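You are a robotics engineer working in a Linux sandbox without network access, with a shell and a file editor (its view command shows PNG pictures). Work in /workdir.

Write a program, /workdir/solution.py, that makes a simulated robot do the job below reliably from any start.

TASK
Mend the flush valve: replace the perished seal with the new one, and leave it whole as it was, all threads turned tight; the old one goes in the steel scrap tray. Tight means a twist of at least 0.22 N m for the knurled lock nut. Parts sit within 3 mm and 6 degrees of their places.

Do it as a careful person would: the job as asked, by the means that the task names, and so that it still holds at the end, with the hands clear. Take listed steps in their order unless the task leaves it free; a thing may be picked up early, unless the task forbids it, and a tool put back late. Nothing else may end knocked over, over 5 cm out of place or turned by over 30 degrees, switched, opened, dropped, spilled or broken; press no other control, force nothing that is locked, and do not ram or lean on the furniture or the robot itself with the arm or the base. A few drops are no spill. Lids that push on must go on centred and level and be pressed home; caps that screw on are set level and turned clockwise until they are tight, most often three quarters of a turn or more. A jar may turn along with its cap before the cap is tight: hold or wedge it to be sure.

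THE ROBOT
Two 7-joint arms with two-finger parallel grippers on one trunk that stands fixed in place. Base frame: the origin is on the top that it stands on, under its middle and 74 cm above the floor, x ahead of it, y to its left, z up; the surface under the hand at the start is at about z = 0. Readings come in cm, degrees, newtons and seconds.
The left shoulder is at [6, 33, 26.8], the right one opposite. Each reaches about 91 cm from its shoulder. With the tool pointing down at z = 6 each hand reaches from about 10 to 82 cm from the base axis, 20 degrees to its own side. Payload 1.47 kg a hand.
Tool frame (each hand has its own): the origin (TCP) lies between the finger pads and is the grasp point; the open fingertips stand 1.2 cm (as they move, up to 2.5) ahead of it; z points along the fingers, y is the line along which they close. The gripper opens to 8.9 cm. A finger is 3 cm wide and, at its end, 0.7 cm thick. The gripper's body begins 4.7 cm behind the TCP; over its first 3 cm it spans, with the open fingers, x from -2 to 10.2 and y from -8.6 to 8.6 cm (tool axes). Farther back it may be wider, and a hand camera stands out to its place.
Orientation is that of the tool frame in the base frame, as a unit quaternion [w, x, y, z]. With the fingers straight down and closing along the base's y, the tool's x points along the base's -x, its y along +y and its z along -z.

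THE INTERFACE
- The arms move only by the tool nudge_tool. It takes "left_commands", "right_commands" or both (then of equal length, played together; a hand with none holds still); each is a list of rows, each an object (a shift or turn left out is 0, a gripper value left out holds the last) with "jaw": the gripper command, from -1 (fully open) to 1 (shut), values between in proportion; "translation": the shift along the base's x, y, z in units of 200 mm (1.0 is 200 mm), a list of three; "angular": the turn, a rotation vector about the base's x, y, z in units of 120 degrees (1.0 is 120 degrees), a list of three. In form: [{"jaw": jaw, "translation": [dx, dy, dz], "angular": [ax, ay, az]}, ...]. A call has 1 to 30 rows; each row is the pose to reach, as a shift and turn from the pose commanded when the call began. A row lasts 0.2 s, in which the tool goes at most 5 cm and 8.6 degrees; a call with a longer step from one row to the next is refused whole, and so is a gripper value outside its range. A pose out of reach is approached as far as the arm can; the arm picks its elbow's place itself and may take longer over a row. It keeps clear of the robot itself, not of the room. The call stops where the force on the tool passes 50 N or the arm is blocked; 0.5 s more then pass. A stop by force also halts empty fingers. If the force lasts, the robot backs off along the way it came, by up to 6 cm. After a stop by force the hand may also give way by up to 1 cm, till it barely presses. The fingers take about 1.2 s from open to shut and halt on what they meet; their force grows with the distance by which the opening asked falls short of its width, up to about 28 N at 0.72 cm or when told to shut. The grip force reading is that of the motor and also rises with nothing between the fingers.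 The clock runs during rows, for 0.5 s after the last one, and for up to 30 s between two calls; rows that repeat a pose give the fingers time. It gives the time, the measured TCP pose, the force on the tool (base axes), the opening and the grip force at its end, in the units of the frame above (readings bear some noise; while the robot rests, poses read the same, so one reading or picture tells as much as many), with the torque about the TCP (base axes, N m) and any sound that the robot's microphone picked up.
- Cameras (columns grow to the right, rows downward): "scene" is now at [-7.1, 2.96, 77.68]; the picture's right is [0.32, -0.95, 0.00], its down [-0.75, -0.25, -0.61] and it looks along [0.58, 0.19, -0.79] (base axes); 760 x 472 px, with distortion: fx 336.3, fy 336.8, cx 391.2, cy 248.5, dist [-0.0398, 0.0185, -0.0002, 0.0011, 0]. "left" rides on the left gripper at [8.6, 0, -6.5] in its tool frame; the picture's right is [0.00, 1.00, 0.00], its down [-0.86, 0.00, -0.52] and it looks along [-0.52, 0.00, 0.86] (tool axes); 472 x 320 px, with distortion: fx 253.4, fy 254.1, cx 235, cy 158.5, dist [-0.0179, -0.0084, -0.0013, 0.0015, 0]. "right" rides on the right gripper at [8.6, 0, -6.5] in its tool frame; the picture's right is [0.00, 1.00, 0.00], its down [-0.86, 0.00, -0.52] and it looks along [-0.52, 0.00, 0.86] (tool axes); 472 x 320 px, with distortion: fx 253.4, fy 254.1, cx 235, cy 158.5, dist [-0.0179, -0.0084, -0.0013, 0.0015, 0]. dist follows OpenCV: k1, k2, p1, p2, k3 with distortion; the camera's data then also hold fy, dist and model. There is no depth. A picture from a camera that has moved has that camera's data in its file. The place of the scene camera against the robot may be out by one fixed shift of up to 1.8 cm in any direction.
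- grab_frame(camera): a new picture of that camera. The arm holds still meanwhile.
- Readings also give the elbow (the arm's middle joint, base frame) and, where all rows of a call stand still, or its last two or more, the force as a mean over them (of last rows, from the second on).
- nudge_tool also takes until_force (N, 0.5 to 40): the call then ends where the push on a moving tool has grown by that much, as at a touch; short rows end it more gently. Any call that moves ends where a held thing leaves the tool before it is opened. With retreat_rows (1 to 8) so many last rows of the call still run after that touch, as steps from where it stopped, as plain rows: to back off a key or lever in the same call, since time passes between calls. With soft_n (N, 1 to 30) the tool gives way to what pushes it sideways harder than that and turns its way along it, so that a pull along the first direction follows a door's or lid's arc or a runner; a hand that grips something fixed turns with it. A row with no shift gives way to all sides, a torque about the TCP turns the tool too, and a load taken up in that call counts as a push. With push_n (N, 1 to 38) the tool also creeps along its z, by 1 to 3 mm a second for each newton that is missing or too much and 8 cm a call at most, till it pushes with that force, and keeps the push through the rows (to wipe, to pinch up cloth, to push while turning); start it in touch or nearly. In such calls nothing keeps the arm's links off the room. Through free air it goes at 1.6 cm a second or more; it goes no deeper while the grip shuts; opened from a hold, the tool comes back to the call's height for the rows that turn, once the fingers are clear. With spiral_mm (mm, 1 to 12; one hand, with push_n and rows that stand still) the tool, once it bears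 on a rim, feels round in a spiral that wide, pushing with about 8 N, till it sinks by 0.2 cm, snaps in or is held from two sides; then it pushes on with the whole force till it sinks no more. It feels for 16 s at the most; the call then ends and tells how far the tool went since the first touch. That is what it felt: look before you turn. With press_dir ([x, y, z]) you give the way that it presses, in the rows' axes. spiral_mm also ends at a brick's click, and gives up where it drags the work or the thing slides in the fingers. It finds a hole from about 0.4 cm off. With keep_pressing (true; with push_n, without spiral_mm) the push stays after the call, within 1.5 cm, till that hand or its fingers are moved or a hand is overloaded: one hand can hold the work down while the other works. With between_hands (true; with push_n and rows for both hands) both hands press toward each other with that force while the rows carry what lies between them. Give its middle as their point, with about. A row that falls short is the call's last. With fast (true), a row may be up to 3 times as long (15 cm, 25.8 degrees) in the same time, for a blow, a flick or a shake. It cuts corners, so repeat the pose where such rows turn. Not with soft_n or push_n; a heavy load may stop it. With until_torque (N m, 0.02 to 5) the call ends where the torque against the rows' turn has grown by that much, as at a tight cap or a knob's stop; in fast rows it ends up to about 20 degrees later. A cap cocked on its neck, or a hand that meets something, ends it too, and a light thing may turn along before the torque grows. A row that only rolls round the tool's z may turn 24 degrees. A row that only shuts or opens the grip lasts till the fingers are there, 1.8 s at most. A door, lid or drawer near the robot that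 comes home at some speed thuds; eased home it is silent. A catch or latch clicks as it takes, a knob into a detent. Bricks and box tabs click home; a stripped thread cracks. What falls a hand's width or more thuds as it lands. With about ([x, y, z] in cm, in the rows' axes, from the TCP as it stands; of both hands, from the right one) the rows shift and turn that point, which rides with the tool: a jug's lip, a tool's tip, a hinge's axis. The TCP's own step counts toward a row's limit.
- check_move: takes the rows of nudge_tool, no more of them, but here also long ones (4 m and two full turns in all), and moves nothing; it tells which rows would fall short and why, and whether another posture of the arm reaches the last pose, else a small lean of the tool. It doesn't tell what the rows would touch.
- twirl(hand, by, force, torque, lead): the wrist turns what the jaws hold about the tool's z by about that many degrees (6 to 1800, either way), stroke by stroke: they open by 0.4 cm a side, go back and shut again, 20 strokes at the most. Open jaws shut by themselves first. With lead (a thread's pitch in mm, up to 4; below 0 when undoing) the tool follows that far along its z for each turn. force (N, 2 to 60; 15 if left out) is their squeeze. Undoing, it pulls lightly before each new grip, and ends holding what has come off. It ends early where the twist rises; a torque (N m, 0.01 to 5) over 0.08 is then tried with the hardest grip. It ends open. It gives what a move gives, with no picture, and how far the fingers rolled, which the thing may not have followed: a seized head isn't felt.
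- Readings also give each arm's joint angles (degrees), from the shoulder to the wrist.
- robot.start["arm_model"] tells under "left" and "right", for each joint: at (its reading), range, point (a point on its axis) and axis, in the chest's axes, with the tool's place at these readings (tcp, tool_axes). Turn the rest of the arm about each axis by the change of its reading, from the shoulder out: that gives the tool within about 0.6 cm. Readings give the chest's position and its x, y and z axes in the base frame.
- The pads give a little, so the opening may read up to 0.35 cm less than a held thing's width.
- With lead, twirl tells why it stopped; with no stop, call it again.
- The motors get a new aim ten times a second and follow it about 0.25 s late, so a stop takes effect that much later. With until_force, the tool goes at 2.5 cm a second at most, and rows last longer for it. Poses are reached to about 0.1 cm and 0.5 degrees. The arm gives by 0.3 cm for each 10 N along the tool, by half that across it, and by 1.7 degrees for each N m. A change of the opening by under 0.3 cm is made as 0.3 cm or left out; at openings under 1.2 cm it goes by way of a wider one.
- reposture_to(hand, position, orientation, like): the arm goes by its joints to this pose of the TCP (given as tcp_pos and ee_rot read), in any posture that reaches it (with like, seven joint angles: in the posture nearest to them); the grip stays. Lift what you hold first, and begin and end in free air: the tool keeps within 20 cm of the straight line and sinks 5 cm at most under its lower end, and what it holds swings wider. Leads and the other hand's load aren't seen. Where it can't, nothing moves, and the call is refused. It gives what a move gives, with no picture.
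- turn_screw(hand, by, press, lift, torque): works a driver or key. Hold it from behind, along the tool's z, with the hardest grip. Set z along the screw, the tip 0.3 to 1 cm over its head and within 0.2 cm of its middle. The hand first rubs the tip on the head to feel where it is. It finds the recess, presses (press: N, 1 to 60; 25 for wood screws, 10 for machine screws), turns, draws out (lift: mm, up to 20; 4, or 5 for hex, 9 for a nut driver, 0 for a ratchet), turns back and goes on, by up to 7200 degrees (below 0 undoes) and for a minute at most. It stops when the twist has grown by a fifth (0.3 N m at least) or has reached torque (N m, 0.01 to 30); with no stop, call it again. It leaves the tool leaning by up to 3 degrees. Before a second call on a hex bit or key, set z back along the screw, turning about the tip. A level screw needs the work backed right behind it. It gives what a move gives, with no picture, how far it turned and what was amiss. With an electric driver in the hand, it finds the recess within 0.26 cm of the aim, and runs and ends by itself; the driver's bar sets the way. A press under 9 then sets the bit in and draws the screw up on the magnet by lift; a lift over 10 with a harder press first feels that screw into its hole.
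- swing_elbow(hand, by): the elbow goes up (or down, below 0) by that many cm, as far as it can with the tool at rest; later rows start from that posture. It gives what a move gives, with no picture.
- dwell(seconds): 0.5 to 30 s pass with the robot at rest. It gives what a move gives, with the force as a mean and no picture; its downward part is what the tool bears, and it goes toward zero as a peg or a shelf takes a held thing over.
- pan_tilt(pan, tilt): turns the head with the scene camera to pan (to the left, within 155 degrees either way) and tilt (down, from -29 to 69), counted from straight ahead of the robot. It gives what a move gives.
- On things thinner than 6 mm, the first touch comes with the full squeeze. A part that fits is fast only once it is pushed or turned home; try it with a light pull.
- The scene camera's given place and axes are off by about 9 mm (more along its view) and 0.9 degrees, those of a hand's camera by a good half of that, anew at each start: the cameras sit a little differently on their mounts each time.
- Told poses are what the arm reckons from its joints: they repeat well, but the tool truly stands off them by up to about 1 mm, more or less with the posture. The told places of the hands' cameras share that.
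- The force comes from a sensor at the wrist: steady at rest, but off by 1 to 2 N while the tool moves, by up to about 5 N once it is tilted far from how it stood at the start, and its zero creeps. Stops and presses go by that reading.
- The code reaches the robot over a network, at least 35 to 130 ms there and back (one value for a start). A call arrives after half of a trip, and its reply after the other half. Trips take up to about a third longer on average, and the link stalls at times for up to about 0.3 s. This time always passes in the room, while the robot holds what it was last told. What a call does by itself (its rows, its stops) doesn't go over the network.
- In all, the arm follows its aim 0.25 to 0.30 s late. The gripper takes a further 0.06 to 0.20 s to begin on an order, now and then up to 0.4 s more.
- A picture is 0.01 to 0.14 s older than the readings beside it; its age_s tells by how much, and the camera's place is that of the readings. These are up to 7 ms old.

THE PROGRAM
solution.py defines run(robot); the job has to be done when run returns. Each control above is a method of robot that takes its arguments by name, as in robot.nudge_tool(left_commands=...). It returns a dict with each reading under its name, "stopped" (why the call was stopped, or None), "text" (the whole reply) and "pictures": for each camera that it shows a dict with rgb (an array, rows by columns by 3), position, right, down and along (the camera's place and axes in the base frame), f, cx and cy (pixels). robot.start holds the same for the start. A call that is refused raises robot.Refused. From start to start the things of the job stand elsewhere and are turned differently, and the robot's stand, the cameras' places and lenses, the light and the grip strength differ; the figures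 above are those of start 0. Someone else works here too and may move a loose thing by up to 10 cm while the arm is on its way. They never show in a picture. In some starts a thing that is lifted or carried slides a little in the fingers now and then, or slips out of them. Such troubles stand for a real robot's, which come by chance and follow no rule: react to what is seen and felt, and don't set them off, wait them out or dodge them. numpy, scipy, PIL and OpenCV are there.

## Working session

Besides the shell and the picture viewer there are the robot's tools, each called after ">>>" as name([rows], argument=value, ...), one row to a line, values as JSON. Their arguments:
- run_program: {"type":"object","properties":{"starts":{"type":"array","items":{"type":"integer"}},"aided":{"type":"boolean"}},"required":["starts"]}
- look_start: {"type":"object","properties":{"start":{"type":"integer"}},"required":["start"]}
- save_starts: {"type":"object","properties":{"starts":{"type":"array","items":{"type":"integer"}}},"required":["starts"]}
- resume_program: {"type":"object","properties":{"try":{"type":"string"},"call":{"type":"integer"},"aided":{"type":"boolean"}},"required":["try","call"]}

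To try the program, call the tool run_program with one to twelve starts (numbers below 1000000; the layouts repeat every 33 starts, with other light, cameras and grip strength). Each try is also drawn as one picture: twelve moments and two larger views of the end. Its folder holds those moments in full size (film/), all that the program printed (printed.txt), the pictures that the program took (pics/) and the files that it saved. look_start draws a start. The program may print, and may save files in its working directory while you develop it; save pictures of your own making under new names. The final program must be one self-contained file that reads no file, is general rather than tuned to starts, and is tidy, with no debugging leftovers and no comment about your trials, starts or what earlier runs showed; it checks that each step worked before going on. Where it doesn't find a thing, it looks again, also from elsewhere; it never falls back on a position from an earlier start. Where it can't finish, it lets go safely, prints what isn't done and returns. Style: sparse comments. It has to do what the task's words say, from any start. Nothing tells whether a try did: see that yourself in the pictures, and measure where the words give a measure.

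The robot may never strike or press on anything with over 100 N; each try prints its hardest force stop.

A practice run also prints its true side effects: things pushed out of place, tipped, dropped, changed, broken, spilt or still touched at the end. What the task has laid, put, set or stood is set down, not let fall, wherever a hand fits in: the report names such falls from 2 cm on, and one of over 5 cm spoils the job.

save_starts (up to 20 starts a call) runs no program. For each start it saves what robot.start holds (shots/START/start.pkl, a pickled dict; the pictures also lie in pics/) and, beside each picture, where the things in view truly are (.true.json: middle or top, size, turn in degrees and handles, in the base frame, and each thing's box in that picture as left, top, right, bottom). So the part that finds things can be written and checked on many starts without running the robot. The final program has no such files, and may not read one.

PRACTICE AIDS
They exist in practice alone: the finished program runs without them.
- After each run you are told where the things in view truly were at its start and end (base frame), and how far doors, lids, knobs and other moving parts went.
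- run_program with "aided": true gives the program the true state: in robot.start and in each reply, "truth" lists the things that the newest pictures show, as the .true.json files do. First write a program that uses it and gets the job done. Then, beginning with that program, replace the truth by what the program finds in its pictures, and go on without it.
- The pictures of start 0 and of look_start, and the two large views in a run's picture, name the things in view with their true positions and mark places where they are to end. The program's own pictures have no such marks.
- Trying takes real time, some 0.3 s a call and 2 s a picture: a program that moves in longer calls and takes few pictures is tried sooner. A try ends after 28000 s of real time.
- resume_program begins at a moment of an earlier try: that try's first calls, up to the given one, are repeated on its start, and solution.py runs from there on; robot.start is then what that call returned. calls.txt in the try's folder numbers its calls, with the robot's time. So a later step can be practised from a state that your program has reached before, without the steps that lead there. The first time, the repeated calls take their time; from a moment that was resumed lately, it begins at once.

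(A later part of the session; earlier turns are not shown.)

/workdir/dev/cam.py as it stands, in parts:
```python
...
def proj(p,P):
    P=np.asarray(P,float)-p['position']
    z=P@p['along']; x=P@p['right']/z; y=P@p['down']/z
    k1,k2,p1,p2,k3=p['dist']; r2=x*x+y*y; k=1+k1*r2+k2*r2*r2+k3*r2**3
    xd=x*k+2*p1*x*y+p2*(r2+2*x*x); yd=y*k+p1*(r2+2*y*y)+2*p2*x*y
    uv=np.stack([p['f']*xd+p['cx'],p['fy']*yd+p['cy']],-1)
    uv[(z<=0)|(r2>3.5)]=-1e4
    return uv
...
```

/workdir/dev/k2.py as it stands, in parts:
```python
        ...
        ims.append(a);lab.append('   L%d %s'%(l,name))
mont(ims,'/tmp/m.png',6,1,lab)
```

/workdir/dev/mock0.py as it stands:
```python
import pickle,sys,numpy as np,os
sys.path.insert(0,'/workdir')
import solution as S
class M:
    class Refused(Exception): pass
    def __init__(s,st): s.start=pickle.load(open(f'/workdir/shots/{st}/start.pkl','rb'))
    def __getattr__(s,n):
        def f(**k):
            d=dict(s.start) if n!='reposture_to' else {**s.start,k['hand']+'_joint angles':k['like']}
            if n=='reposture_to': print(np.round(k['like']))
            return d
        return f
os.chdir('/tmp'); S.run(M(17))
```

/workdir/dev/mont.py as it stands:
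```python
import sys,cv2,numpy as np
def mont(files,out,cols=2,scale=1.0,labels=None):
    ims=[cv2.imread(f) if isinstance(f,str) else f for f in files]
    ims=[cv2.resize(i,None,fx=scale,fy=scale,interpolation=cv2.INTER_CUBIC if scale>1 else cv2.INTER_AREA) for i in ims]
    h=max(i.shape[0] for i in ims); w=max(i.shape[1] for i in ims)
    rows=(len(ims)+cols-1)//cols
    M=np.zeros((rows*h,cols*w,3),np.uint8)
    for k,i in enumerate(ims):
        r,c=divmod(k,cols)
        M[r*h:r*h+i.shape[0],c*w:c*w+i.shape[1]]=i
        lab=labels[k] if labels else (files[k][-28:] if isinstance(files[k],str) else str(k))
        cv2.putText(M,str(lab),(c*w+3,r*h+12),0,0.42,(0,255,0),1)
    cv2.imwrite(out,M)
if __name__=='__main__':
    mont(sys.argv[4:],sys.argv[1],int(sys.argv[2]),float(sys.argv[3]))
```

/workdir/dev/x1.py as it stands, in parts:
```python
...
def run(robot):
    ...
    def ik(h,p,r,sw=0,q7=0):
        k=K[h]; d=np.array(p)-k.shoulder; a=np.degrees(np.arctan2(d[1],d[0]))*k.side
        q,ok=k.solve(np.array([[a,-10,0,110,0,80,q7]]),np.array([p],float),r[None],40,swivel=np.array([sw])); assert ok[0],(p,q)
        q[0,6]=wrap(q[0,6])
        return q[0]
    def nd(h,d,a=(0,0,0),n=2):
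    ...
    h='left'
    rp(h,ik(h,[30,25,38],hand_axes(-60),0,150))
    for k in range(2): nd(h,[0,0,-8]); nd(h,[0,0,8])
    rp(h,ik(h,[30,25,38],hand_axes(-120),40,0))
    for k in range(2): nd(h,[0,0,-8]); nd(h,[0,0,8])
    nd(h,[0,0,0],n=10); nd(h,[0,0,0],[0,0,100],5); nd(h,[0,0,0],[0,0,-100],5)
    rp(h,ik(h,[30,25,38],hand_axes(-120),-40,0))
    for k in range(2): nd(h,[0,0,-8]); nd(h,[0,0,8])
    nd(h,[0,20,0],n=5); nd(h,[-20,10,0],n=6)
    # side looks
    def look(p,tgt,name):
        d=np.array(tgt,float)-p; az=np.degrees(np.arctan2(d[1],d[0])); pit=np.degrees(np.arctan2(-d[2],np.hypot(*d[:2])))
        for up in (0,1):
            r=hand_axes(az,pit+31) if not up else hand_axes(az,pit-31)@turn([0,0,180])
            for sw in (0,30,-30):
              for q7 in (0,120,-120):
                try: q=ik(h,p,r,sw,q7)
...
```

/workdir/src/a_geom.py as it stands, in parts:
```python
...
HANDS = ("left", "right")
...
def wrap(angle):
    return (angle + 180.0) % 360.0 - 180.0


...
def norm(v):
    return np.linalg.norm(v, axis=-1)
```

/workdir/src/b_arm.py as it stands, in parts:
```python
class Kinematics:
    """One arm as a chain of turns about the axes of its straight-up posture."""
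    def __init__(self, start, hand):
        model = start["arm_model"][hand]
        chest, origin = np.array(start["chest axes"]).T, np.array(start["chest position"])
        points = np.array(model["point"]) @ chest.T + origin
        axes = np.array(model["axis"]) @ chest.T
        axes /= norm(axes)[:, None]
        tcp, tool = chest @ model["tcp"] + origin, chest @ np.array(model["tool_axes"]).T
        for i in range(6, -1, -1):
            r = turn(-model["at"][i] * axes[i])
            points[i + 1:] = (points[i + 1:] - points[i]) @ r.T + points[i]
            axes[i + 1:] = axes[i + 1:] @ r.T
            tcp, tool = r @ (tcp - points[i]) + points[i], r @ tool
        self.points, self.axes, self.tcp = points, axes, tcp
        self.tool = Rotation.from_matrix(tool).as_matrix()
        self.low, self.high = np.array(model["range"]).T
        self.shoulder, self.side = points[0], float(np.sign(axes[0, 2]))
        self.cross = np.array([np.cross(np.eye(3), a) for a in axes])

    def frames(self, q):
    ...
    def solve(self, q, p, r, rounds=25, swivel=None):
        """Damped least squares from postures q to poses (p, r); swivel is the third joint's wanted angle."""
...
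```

```bash
cd /workdir; python3 - <<'E'
s=open('dev/x1.py').read()
s=s.replace("q,ok=k.solve(np.array([[a,-10,0,110,0,80,q7]]),np.array([p],float),r[None],40,swivel=np.array([sw]));","q,ok=k.solve(np.array([[a-sw,-10,sw,110,0,80,q7]]),np.array([p],float),r[None],40,swivel=np.array([0]) if sw==0 else None);")
s=s.replace("        q[0,6]=wrap(q[0,6])\n","        q[0,6]=wrap(q[0,6]); assert abs(q[0,6])<172\n")
open('dev/x1.py','w').write(s)
E
cat src/a_geom.py src/b_arm.py dev/x1.py > solution.py; python3 dev/mock0.py | grep -v "^ *$" | cut -c1-150 | grep -E "^\[|no look|Error" | head -20
```

```text
[ 18. -42.   0. 127.  -0.  95. 138.]
[-31. -51.  26. 126.  20. 101.  50.]
[ 39. -44. -12. 127.  -8.  96.  89.]
[ 21.  -5.  -0. 103.  30. 116.  45.]
[ 33. -19.   0. 111.  14.  99.  53.]
[  3. -28.   0. 130.  58. 103.  69.]
[ 20. -45.   0. 148.  68.  63.  87.]
[ 40. -57.   0. 142.  15.  96.  87.]
[ -5. -44.  -0. 128.  -0.  96. 115.]
[4, -11, 30] 0 time: 0.0
[4, -11, 30] 90 time: 0.0
[4, -11, 30] 180 time: 0.0
[4, -11, 30] 270 time: 0.0
[10, -11, 30] 0 time: 0.0
[10, -11, 30] 90 time: 0.0
[10, -11, 30] 180 time: 0.0
[10, -11, 30] 270 time: 0.0
[14, 0, 30] 0 time: 0.0
[14, 0, 30] 90 time: 0.0
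[14, 0, 30] 180 time: 0.0
```

```bash
cd /workdir; sed -i 's/nd(h,\[0,20,0\],n=5); nd(h,\[-20,10,0\],n=6)/nd(h,[0,8,0],n=3); nd(h,[-8,-25,0],n=7)/' dev/x1.py; cat src/a_geom.py src/b_arm.py dev/x1.py > solution.py
```

```text
(no output)
```

>>> run_program(starts=[17], aided=true)

```text
start 17: the program ran to its end; ended at 52 s after 57 calls; force stops 0; side effects: none; picture: runs/020_start17/film.png
truly, at the start (base frame, cm): flush valve base middle [3.6, -11.0, 8.1], turned 178.0 degrees; new seal middle [7.2, -50.4, 2.3], turned -62.0 degrees; valve housing middle [3.6, -11.0, 7.8], turned 178.0 degrees; knurled lock nut middle [3.6, -11.0, 15.2], turned 178.0 degrees; scrap top [1.3, 14.8, 0.4], turned -99.0 degrees; valve leaflet middle [44.7, -13.5, 13.3], turned -75.0 degrees; small t-shirt middle [42.8, -56.1, 3.2], its own corners (two of the hem, then the upper outer ends) [[34.9, -56.5, 0.1], [42.1, -55.7, 0.1], [47.7, -65.9, 0.1], [37.3, -48.4, 0.1]], the middle of its top edge [51.2, -58.3, 0.5], 21% lying open; purple towel middle [40.8, 22.3, 1.8], its own corners [[38.6, 29.0, 0.3], [31.6, 14.3, 0.3], [52.6, 12.5, 0.3], [40.6, 27.7, 4.8]], 32% lying open; seal board middle [7.2, -50.4, 1.4], turned -62.0 degrees
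truly, at the end (base frame, cm): flush valve base middle [3.6, -11.0, 8.1], turned 178.0 degrees; new seal middle [7.2, -50.4, 2.3], turned -62.0 degrees; overflow tube middle [3.6, -11.0, 8.2], turned 178.0 degrees; valve float middle [3.6, -11.0, 6.0], turned 178.0 degrees; valve housing middle [3.6, -11.0, 7.8], turned 178.0 degrees; knurled lock nut middle [3.6, -11.0, 15.2], turned 178.0 degrees; perished seal middle [3.6, -11.0, 3.5], turned 178.0 degrees; scrap top [1.3, 14.8, 0.4], turned -99.0 degrees; small t-shirt middle [42.8, -56.1, 3.2], its own corners (two of the hem, then the upper outer ends) [[34.9, -56.5, 0.1], [42.1, -55.7, 0.1], [47.7, -65.9, 0.1], [37.3, -48.4, 0.1]], the middle of its top edge [51.2, -58.3, 0.5], 21% lying open; purple towel middle [40.8, 22.3, 1.8], its own corners [[38.6, 29.0, 0.3], [31.6, 14.3, 0.3], [52.6, 12.5, 0.3], [40.6, 27.7, 4.8]], 32% lying open; valve leaflet middle [44.7, -13.5, 13.3], turned -75.0 degrees; seal board middle [7.2, -50.4, 1.4], turned -62.0 degrees
0, -34.4, 8.7, 122.4, 5.1, 91.8, 111.3] ["left joints allow a turn about the tool's z of: [360.0, -110.0]"]
rp left dt 2.9 dq [-23.  29.  -8. -19.  25.  24. -67.] miss [ 0.6 -0.1 -0.6  0.1 -0.2 -0.2  0.1] [0.05 0.05 0.02] []
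rp left dt 1.3 dq [ 11. -14.   1.   8. -16. -17.   8.] miss [ 0.7  0.1 -0.7 -0.1 -0.1  0.2  0.2] [0.04 0.07 0.02] []
rp left dt 1.8 dq [-31.  -9.   1.  19.  44.   3.  17.] miss [ 0.5  0.  -0.2 -0.2 -0.3 -0.2  0.2] [-0.01  0.02  0.01] []
rp left dt 1.6 dq [ 17. -17.   0.  19.  11. -40.  18.] miss [-0.2  0.3 -0.  -0.2  0.2  0.4 -0.1] [ 0.05  0.   -0.07] []
rp left dt 2.0 dq [ 20. -13.   0.  -6. -54.  33.  -0.] miss [-2.7  0.   1.4 -0.   1.2  0.4 -1.4] [ 0.06 -0.03 -0.01] []
pt 1.6999999999999957
pt 2.700000000000003
pt 1.8999999999999986
rp left dt 1.8 dq [-43.  13.  -1. -13. -16.  -1.  30.] miss [-2.1  0.   1.  -0.   0.9 -0.1 -1.1] [0.06 0.03 0.05] []
[4, -11, 30] 0 every row is in reach
[4, -11, 30] 90 every row is in reach
[4, -11, 30] 180 every row is in reach
[4, -11, 30] 270 every row is in reach
[10, -11, 30] 0 every row is in reach
[10, -11, 30] 90 every row is in reach
[10, -11, 30] 180 every row is in reach
[10, -11, 30] 270 every row is in reach
[14, 0, 30] 0 right hand would fall short: row 2 (row 2: the arm would meet the robot's body; short by 12.1 cm and 0.0 degrees; another posture of the arm reaches the last pose)
[14, 0, 30] 90 every row is in reach
[14, 0, 30] 180 every row is in reach
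[14, 0, 30] 270 right hand would fall short: row 2 (row 2: the arm would meet the robot's body; short by 13.9 cm and 43.0 degrees; another posture of the arm reaches the last pose)
[18, 0, 20] 0 right hand would fall short: row 2 (row 2: the arm would meet the robot's body; short by 12.6 cm and 0.0 degrees; another posture of the arm reaches the last pose)
[18, 0, 20] 90 every row is in reach
[18, 0, 20] 180 every row is in reach
[18, 0, 20] 270 right hand would fall short: row 2 (row 2: the arm would meet the robot's body; short by 18.1 cm and 54.0 degrees; another posture of the arm reaches the last pose)
[12, 10, 30] 0 right hand would fall short: row 2 (row 2: the arm would meet the robot's body; short by 20.6 cm and 0.0 degrees; another posture of the arm reaches the last pose)
[12, 10, 30] 90 every row is in reach
[12, 10, 30] 180 every row is in reach
[12, 10, 30] 270 right hand would fall short: row 2 (row 2: the arm would meet the robot's body; short by 23.3 cm and 54.0 degrees; another posture of the arm reaches the last pose)
```

```bash
cd /workdir; head -40 runs/020_start17/printed.txt | cut -c1-260
```

```text
rp left dt 6.1 dq [-25. -46.  -5.  28.   0.  18. 269.] miss [-1.  -0.3  0.7  0.1  0.3 -0.1 -0.5] [-0.03  0.03 -0.04] []
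nd [0, 0, -8] (0, 0, 0) 2 dt 1.0 [17.7, -45.6, 0.6, 142.4, 0.3, 83.1, 138.0] pred [17.5, -45.8, 0.8, 142.5, 0.4, 83.1, 137.9] ["left joints allow a turn about the tool's z of: [360.0, -80.0]"]
nd [0, 0, 8] (0, 0, 0) 2 dt 1.1 [16.5, -42.4, 1.2, 127.4, 0.7, 94.8, 137.3] pred [17.7, -42.2, 0.5, 127.3, 0.2, 94.8, 138.0] ["left joints allow a turn about the tool's z of: [360.0, -130.0]"]
nd [0, 0, -8] (0, 0, 0) 2 dt 1.1 [17.5, -45.5, 0.7, 142.4, 0.4, 83.1, 137.8] pred [16.6, -45.8, 1.3, 142.5, 0.9, 83.1, 137.3] ["left joints allow a turn about the tool's z of: [360.0, -80.0]"]
nd [0, 0, 8] (0, 0, 0) 2 dt 1.0 [17.5, -42.4, 0.6, 127.5, 0.3, 94.7, 137.8] pred [17.5, -42.1, 0.6, 127.3, 0.3, 94.8, 137.8] ["left joints allow a turn about the tool's z of: [360.0, -130.0]"]
rp left dt 2.5 dq [-48.  -8.  25.  -2.  20.   6. -87.] miss [ 0.4  0.1 -0.2  0.2 -0.1 -0.3  0.3] [ 0.05  0.   -0.04] []
nd [0, 0, -8] (0, 0, 0) 2 dt 1.0 [-27.9, -55.1, 29.0, 141.0, 23.4, 90.4, 50.0] pred [-28.5, -55.3, 29.4, 141.0, 23.9, 90.4, 49.5] ["left joints allow a turn about the tool's z of: [350.0, -90.0]"]
nd [0, 0, 8] (0, 0, 0) 2 dt 1.0 [-30.1, -50.5, 25.5, 126.1, 19.9, 100.8, 50.8] pred [-29.8, -50.4, 25.5, 126.1, 19.7, 100.7, 51.0] ["left joints allow a turn about the tool's z of: [350.0, -190.0]"]
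nd [0, 0, -8] (0, 0, 0) 2 dt 1.0 [-28.6, -55.2, 29.5, 140.8, 23.8, 90.7, 49.5] pred [-28.2, -55.3, 29.1, 141.0, 23.7, 90.5, 49.7] ["left joints allow a turn about the tool's z of: [350.0, -90.0]"]
nd [0, 0, 8] (0, 0, 0) 2 dt 1.1 [-29.8, -50.3, 25.5, 126.1, 19.7, 100.6, 51.0] pred [-30.5, -50.4, 25.9, 125.9, 20.0, 101.0, 50.6] ["left joints allow a turn about the tool's z of: [350.0, -190.0]"]
nd [0, 0, 0] (0, 0, 0) 10 dt 2.6 [-29.8, -50.3, 25.5, 126.0, 19.7, 100.7, 51.0] pred [-29.8, -50.3, 25.5, 126.1, 19.7, 100.6, 51.0] ["left joints allow a turn about the tool's z of: [350.0, -190.0]"]
nd [0, 0, 0] [0, 0, 100] 5 dt 1.6 [-62.7, -66.4, 33.6, 123.4, 33.8, 114.3, 128.0] pred [-61.9, -65.6, 33.6, 123.3, 33.4, 114.0, 128.5] ["left joints allow a turn about the tool's z of: [360.0, -90.0]"]
nd [0, 0, 0] [0, 0, -100] 5 dt 1.6 [-29.8, -50.1, 25.6, 126.0, 19.7, 100.7, 50.9] pred [-30.1, -50.6, 25.5, 126.2, 20.1, 100.7, 50.8] ["left joints allow a turn about the tool's z of: [350.0, -190.0]"]
rp left dt 2.2 dq [ 69.   7. -37.   1. -28.  -5.  39.] miss [ 1.4 -0.2 -0.7 -0.1 -0.7  0.3  0.8] [-0.04  0.03 -0.05] []
nd [0, 0, -8] (0, 0, 0) 2 dt 1.0 [39.6, -47.1, -14.2, 142.0, -10.5, 84.5, 90.8] pred [39.4, -47.3, -14.1, 142.1, -10.5, 84.6, 90.8] ["left joints allow a turn about the tool's z of: [350.0, -140.0]"]
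nd [0, 0, 8] (0, 0, 0) 2 dt 1.0 [40.2, -43.8, -12.5, 127.1, -8.7, 95.9, 90.2] pred [40.5, -43.5, -12.6, 127.0, -8.8, 96.0, 90.3] ["left joints allow a turn about the tool's z of: [350.0, -190.0]"]
nd [0, 0, -8] (0, 0, 0) 2 dt 1.0 [39.6, -47.2, -14.2, 142.0, -10.5, 84.6, 90.8] pred [39.3, -47.4, -14.1, 142.2, -10.4, 84.4, 90.7] ["left joints allow a turn about the tool's z of: [350.0, -140.0]"]
nd [0, 0, 8] (0, 0, 0) 2 dt 1.1 [40.2, -43.7, -12.4, 127.1, -8.7, 96.0, 90.2] pred [40.5, -43.6, -12.6, 126.9, -8.8, 96.1, 90.3] ["left joints allow a turn about the tool's z of: [350.0, -190.0]"]
nd [0, 8, 0] (0, 0, 0) 3 dt 1.2 [37.1, -49.2, -19.7, 127.8, -14.9, 99.5, 81.4] pred [37.3, -49.4, -19.6, 127.9, -15.1, 99.6, 81.7] ["left joints allow a turn about the tool's z of: [330.0, -220.0]"]
nd [-8, -25, 0] (0, 0, 0) 7 dt 2.8 [44.4, -34.2, 8.4, 122.2, 4.7, 91.9, 111.5] pred [44.0, -34.4, 8.7, 122.4, 5.1, 91.8, 111.3] ["left joints allow a turn about the tool's z of: [360.0, -110.0]"]
rp left dt 2.9 dq [-23.  29.  -8. -19.  25.  24. -67.] miss [ 0.6 -0.1 -0.6  0.1 -0.2 -0.2  0.1] [0.05 0.05 0.02] []
rp left dt 1.3 dq [ 11. -14.   1.   8. -16. -17.   8.] miss [ 0.7  0.1 -0.7 -0.1 -0.1  0.2  0.2] [0.04 0.07 0.02] []
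rp left dt 1.8 dq [-31.  -9.   1.  19.  44.   3.  17.] miss [ 0.5  0.  -0.2 -0.2 -0.3 -0.2  0.2] [-0.01  0.02  0.01] []
rp left dt 1.6 dq [ 17. -17.   0.  19.  11. -40.  18.] miss [-0.2  0.3 -0.  -0.2  0.2  0.4 -0.1] [ 0.05  0.   -0.07] []
rp left dt 2.0 dq [ 20. -13.   0.  -6. -54.  33.  -0.] miss [-2.7  0.   1.4 -0.   1.2  0.4 -1.4] [ 0.06 -0.03 -0.01] []
pt 1.6999999999999957
pt 2.700000000000003
pt 1.8999999999999986
rp left dt 1.8 dq [-43.  13.  -1. -13. -16.  -1.  30.] miss [-2.1  0.   1.  -0.   0.9 -0.1 -1.1] [0.06 0.03 0.05] []
[4, -11, 30] 0 every row is in reach
[4, -11, 30] 90 every row is in reach
[4, -11, 30] 180 every row is in reach
[4, -11, 30] 270 every row is in reach
[10, -11, 30] 0 every row is in reach
[10, -11, 30] 90 every row is in reach
[10, -11, 30] 180 every row is in reach
[10, -11, 30] 270 every row is in reach
[14, 0, 30] 0 right hand would fall short: row 2 (row 2: the arm would meet the robot's body; short by 12.1 cm and 0.0 degrees; another posture of the arm reaches the last pose)
[14, 0, 30] 90 every row is in reach
[14, 0, 30] 180 every row is in reach
```

```bash
cd /workdir; cat > dev/k3.py <<'E'
import pickle,numpy as np,cv2,sys
sys.path.insert(0,'dev'); sys.path.insert(0,'.')
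from cam import proj
from mont import mont
exec(open('src/a_geom.py').read()+open('src/b_arm.py').read())
S=[(0,0,0,-25,6.5),(0,0,0,-17,5),(1,0,0,-9,5),(1,0,0,0,5.5),(2,0,7.5,0,5.5),(2,0,7.5,7,5),(2,0,4,12,5),(2,0,0,16,5),(3,0,0,22,5),(3,5.25,0,29.3,5.5),
   (4,5.25,-7,29.3,5.5),(4,-2.5,-7,33,4.8),(4,-2.5,-2,37,4.8),(4,-2.5,0,43,4.6),(5,-2.5,0,49,4.6),(5,-2.5,4,55,4.6),(5,-2.5,5,63.5,4.6),(6,-2.5,0,63.5,4.6),(6,-10.1,0,62,4.6),(6,-10.1,0,70,4.4)]
def draw(im,p,c,r,col,sc):
    d=c-p['position']; d/=np.linalg.norm(d)
    u=np.cross(d,[0,0,1.]);u/=np.linalg.norm(u);v=np.cross(d,u);a=np.linspace(0,2*np.pi,30)[:,None]
    uv=proj(p,c+r*(u*np.cos(a)+v*np.sin(a)))
    if not (uv<-9000).any(): cv2.polylines(im,[(uv*sc).astype(np.int32)],1,col,1)
s=pickle.load(open('shots/17/start.pkl','rb')); K={h:Kinematics(s,h) for h in HANDS}
ims=[]
for n in ['m0','m1','m2','a0','a1','s-60','s60','s0']:
    p=pickle.load(open(f'runs/020_start17/{n}.pkl','rb')); sc=1.0 if n[0]=='s' else 1.48
    im=cv2.resize(p['rgb'][:,:,::-1],None,fx=sc,fy=sc).copy()
    for h in HANDS:
        if h=='left' and n[0]!='s': continue
        rs,ts=K[h].frames(np.array(p['q'][h]))
        for l,x,y,z,r in S: draw(im,p,rs[l]@(K[h].shoulder+[x,y*K[h].side,z])+ts[l],r,[(0,0,0),(0,0,255),(0,200,0),(255,0,0),(0,200,255),(255,0,255),(255,255,0)][l],sc)
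    if n[0]=='m':
        for z in range(0,70,10):
            for x in (-10,-5,0,5):
                uv=proj(p,np.array([[x,0,z]]))[0]*sc; cv2.circle(im,tuple(uv.astype(int).tolist()),2,(0,255,0) if x else (0,0,255),-1)
                if x==0: cv2.putText(im,str(z),tuple(uv.astype(int).tolist()),0,0.4,(0,0,255))
    ims.append(im)
mont(ims,'/tmp/m.png',2,1)
E
python3 dev/k3.py
```

```text
(no output)
```

View /tmp/m.png

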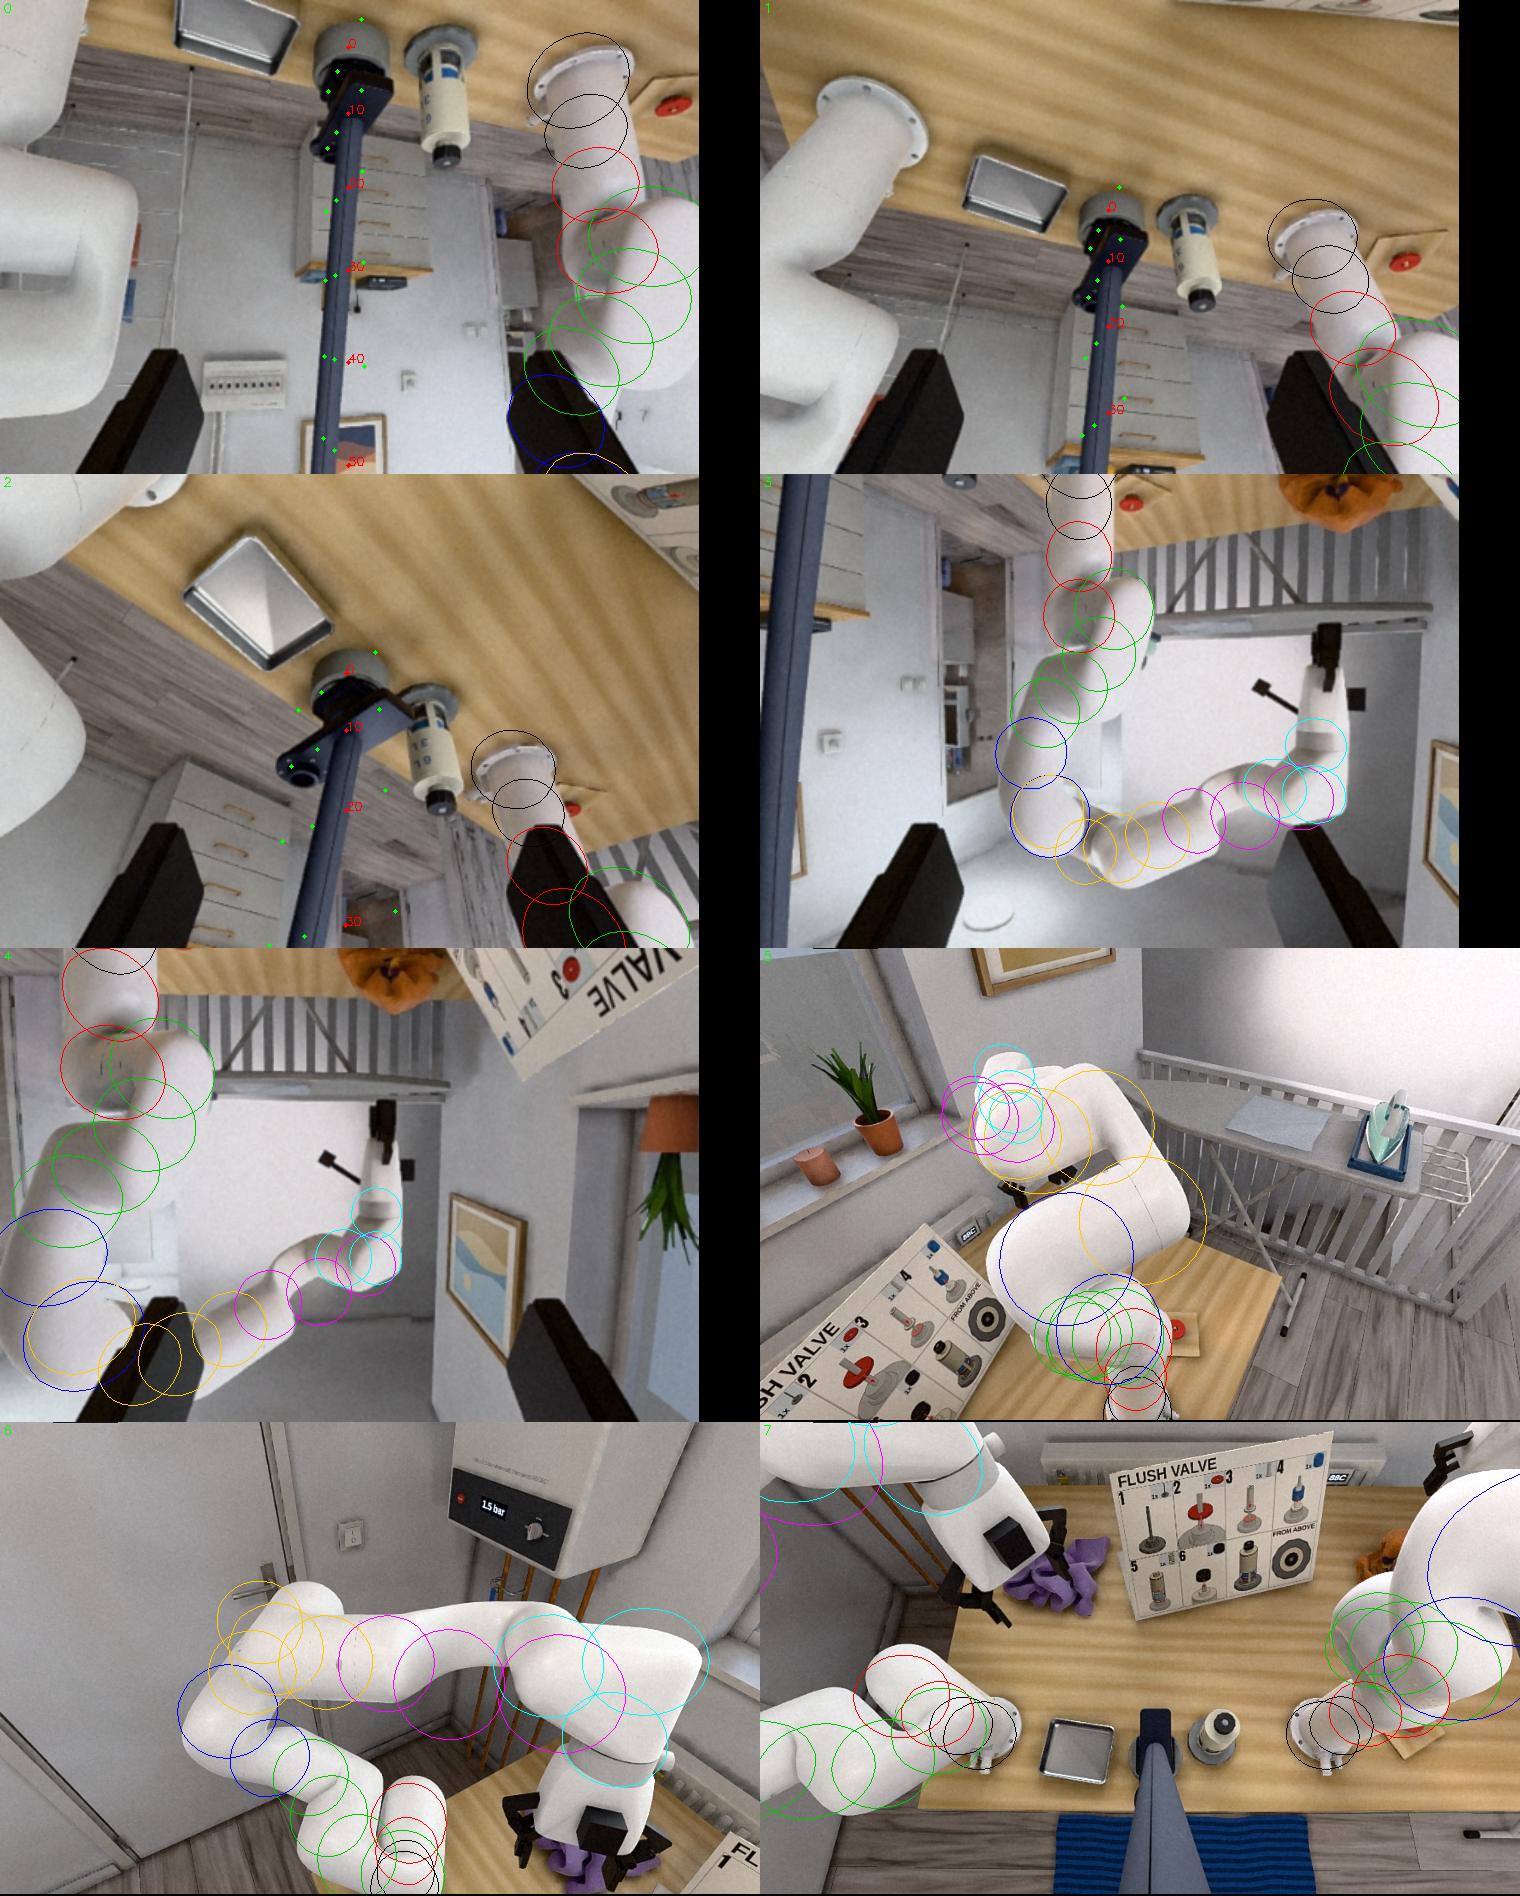

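```bash
cd /workdir; cat > dev/v0.py <<'E'
import pickle,numpy as np,cv2,sys,json,os
sys.path.insert(0,'dev')
from cam import proj
import matplotlib; 
E
python3 -c "import matplotlib" 2>&1; cat > dev/v0.py <<'E'
import pickle,numpy as np,cv2,sys,json,os
sys.path.insert(0,'dev')
from mont import mont
ims=[];lab=[]
for st in (0,1,7,25,13,5,9,20):
  s=pickle.load(open(f'shots/{st}/start.pkl','rb'))
  for c in ('scene','left'):
    im=cv2.GaussianBlur(s['pictures'][c]['rgb'].astype(np.float32),(0,0),1)+4
    L=np.log(im); a=L[...,0]-L[...,1]; b=L[...,1]-L[...,2]
    H=np.histogram2d(b.ravel(),a.ravel(),bins=(150,150),range=((-.5,1.5),(-.5,1.5)))[0]
    I=cv2.applyColorMap(np.clip(np.log1p(H)*32,0,255).astype(np.uint8),cv2.COLORMAP_JET)[::-1].copy()
    I=cv2.resize(I,None,fx=2,fy=2,interpolation=0)
    for v in (0,.5,1):
        x=int((v+.5)*150); cv2.line(I,(x,0),(x,300),(255,255,255)); cv2.line(I,(0,300-x),(300,300-x),(255,255,255))
    ims.append(I);lab.append(f'{st} {c}')
mont(ims,'/tmp/m.png',4,1,lab)
E
python3 dev/v0.py; python3 dev/mont.py /tmp/m2.png 4 0.8 runs/006_start0/{a,b}.png runs/011_start0/{nutheld,rod,hheld,tube,tube2,theld,seal}.png runs/017_start0/{n0,n2,r0,r2,r5,h1,t2}.png
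```

```text
Traceback (most recent call last):
  File "<string>", line 1, in <module>
    import matplotlib
ModuleNotFoundError: No module named 'matplotlib'
```

View /tmp/m.png

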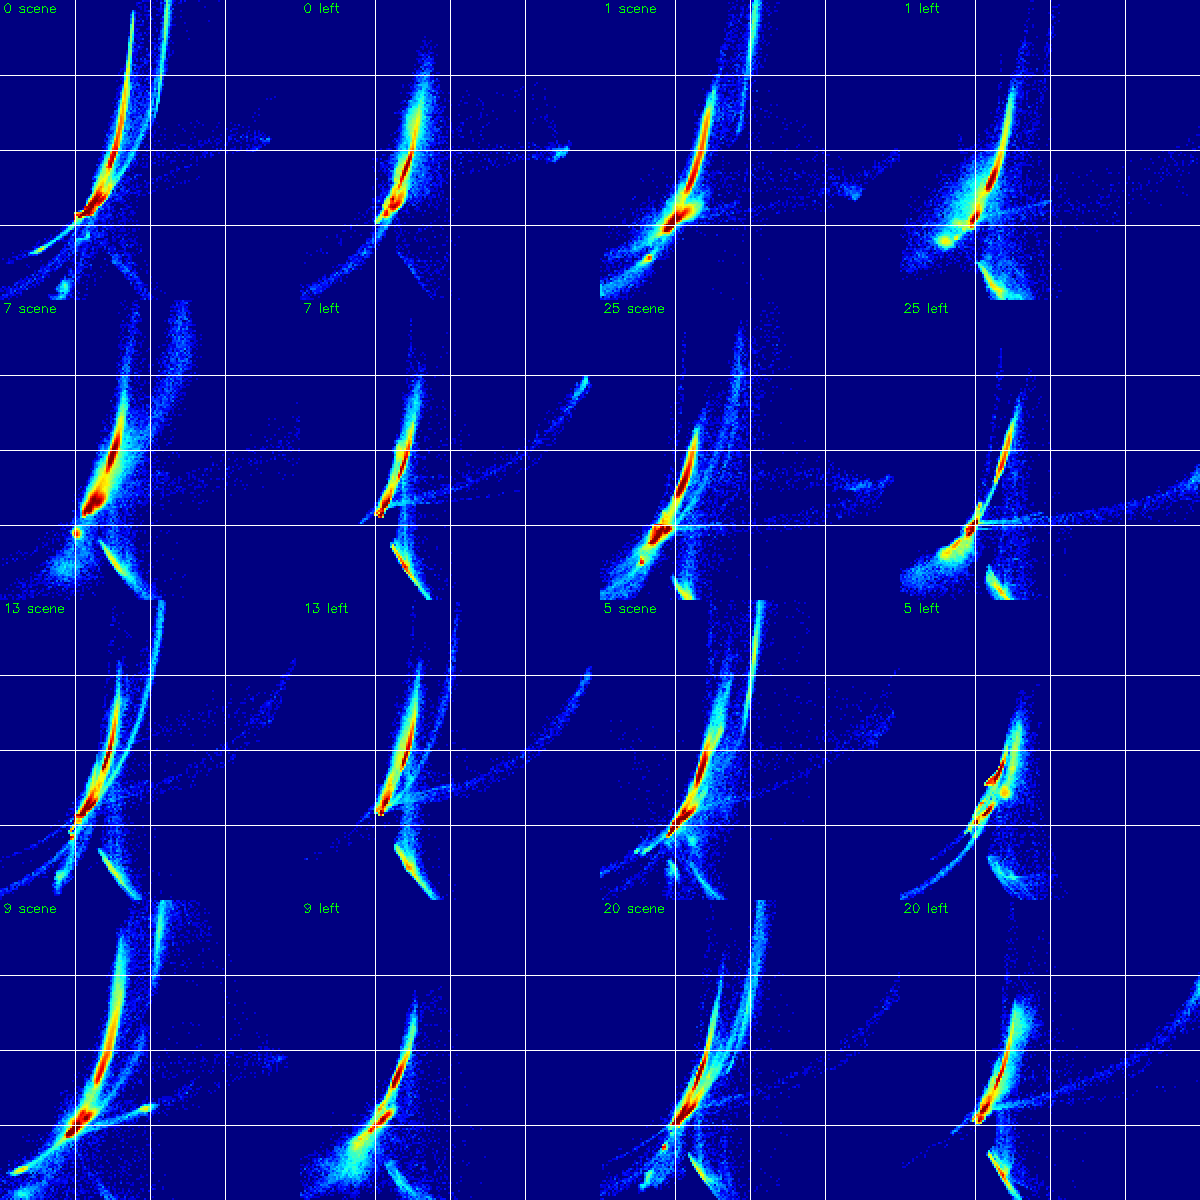

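View /tmp/m2.png

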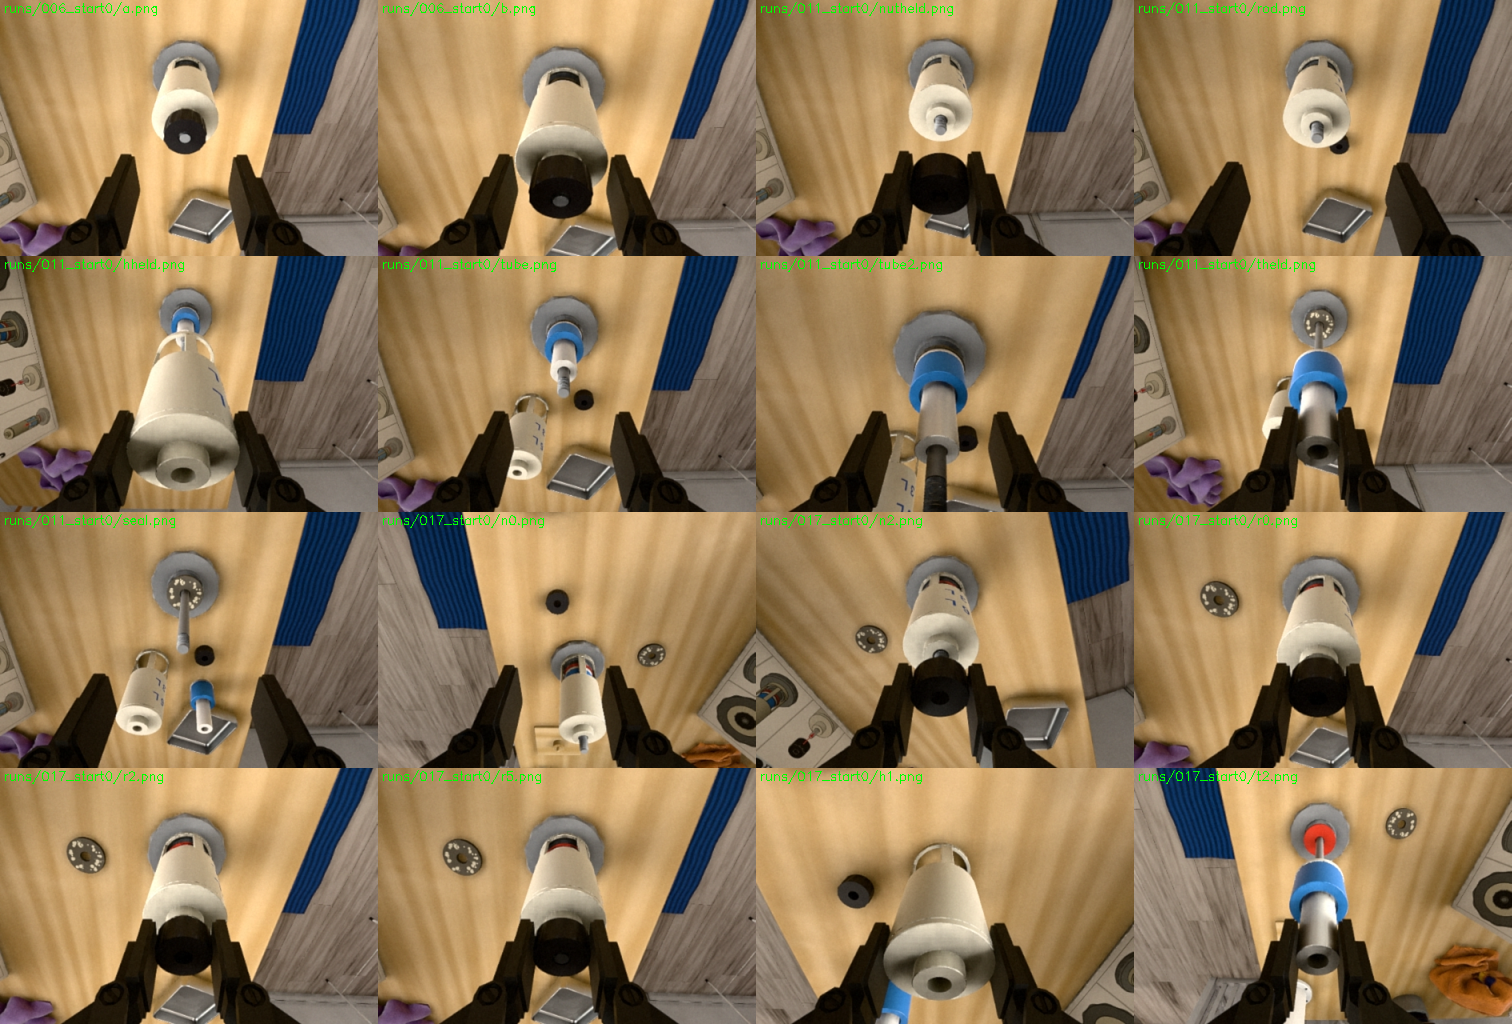

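```bash
cd /workdir; cat > dev/v1.py <<'E'
import pickle,numpy as np,cv2,sys,json,os
sys.path.insert(0,'dev')
from mont import mont
def aces_inv(y):
    a,b,c,d,e=2.51,.03,2.43,.59,.14
    A=a-c*y;B=b-d*y;C=-e*y
    return (-B+np.sqrt(B*B-4*A*C))/(2*A)
F={'aces':lambda v:np.log(aces_inv((v/255)**2.2*0.99+3e-4))/2.2,'logit':lambda v:np.log((v+4)/(275-v))*.6}
ims=[];lab=[]
for st,c in ((0,'scene'),(0,'left'),(1,'scene'),(7,'scene'),(25,'scene'),(25,'left'),(9,'scene'),(9,'left')):
  s=pickle.load(open(f'shots/{st}/start.pkl','rb'))
  for n,f in F.items():
    im=cv2.GaussianBlur(s['pictures'][c]['rgb'].astype(np.float32),(0,0),1)
    L=f(im); a=L[...,0]-L[...,1]; b=L[...,1]-L[...,2]
    H=np.histogram2d(b.ravel(),a.ravel(),bins=(150,150),range=((-.5,1.),(-.5,1.)))[0]
    I=cv2.applyColorMap(np.clip(np.log1p(H)*32,0,255).astype(np.uint8),cv2.COLORMAP_JET)[::-1].copy()
    I=cv2.resize(I,None,fx=2,fy=2,interpolation=0)
    for v in (0,.5,1):
        x=int((v+.5)*200); cv2.line(I,(x,0),(x,300),(255,255,255)); cv2.line(I,(0,300-x),(300,300-x),(255,255,255))
    ims.append(I);lab.append(f'{st} {c} {n}')
mont(ims,'/tmp/m.png',4,1,lab)
E
python3 dev/v1.py
```

```text
(no output)
```

View /tmp/m.png

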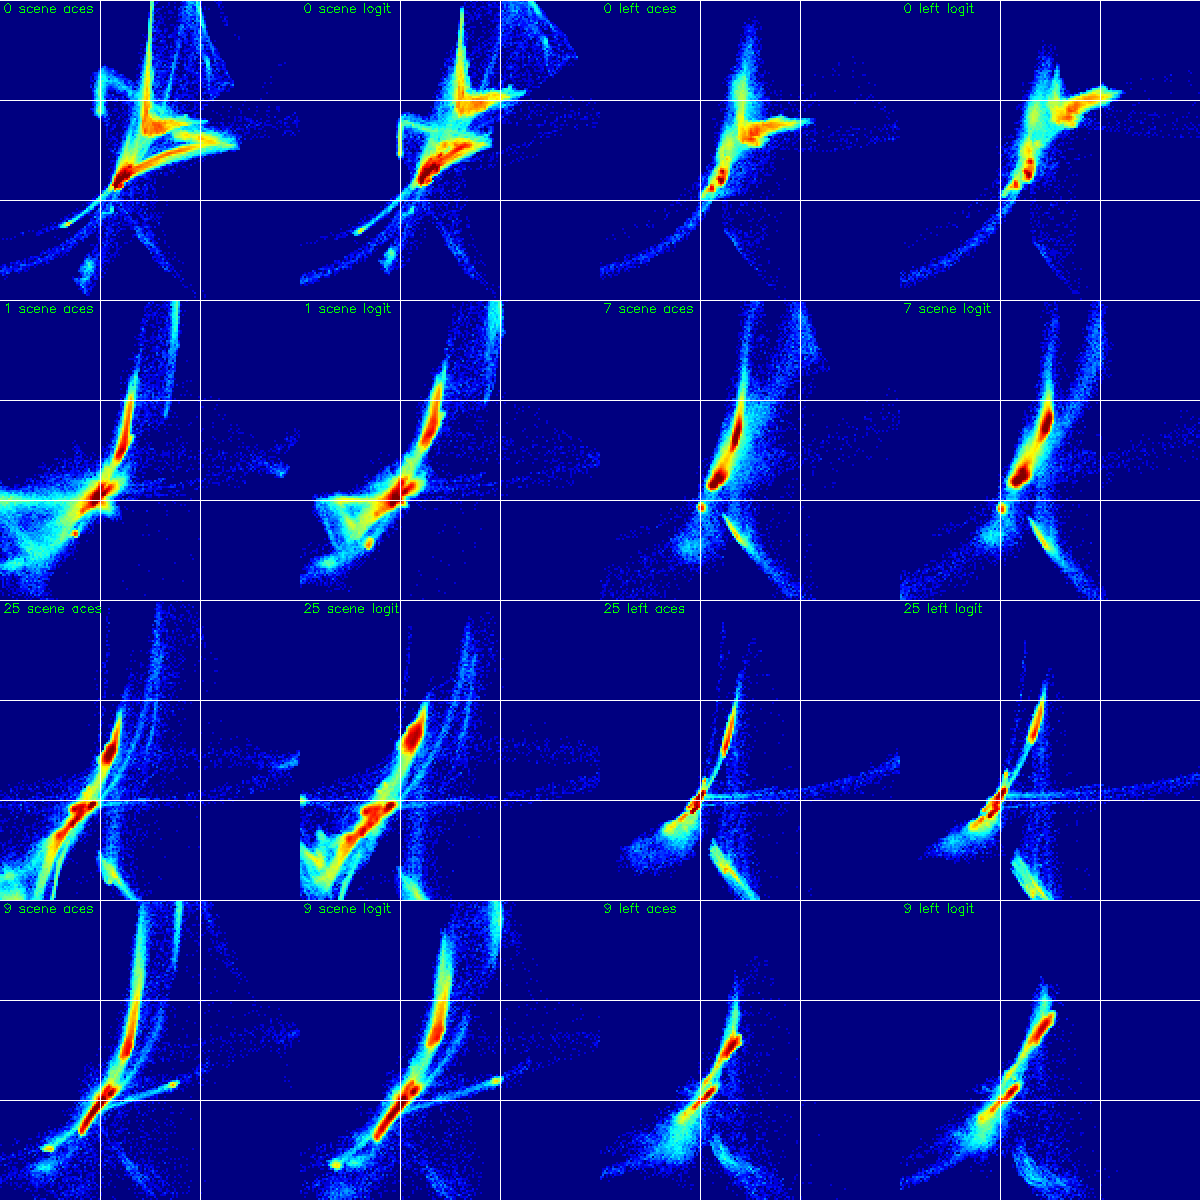

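```bash
cd /workdir; cat > dev/v1.py <<'E'
import pickle,numpy as np,cv2,sys,json,os
sys.path.insert(0,'dev')
from mont import mont
ims=[];lab=[]
P=[(f'{st} {c}',pickle.load(open(f'shots/{st}/start.pkl','rb'))['pictures'][c]) for st,c in ((0,'scene'),(0,'left'),(1,'scene'),(7,'scene'),(25,'scene'),(25,'left'),(9,'scene'),(5,'left'),(13,'scene'))]+[('006a',pickle.load(open('runs/006_start0/a.pkl','rb')))]
for n,p in P:
    im=cv2.GaussianBlur(p['rgb'].astype(np.float32),(0,0),1); R,G,B=im.transpose(2,0,1)
    for nm,x,y,rx,ry in (('G vs G-B',G,G-B,(0,256),(-28,100)),('R-G vs G-B',R-G,G-B,(-28,100),(-28,100))):
        H=np.histogram2d(y.ravel(),x.ravel(),bins=(128,128),range=(ry,rx))[0]
        I=cv2.applyColorMap(np.clip(np.log1p(H)*32,0,255).astype(np.uint8),cv2.COLORMAP_JET)[::-1].copy()
        I=cv2.resize(I,None,fx=2.4,fy=2.4,interpolation=0)
        for v in (0,25,50,75): y=int((100-v)*2.4); cv2.line(I,(0,y),(400,y),(200,200,200))
        if nm[0]=='R':
          for v in (0,25,50,75): y=int((28+v)*2.4); cv2.line(I,(y,0),(y,400),(200,200,200))
        ims.append(I);lab.append(f'{n} {nm}')
mont(ims,'/tmp/m.png',4,1,lab)
E
python3 dev/v1.py
```

```text
(no output)
```

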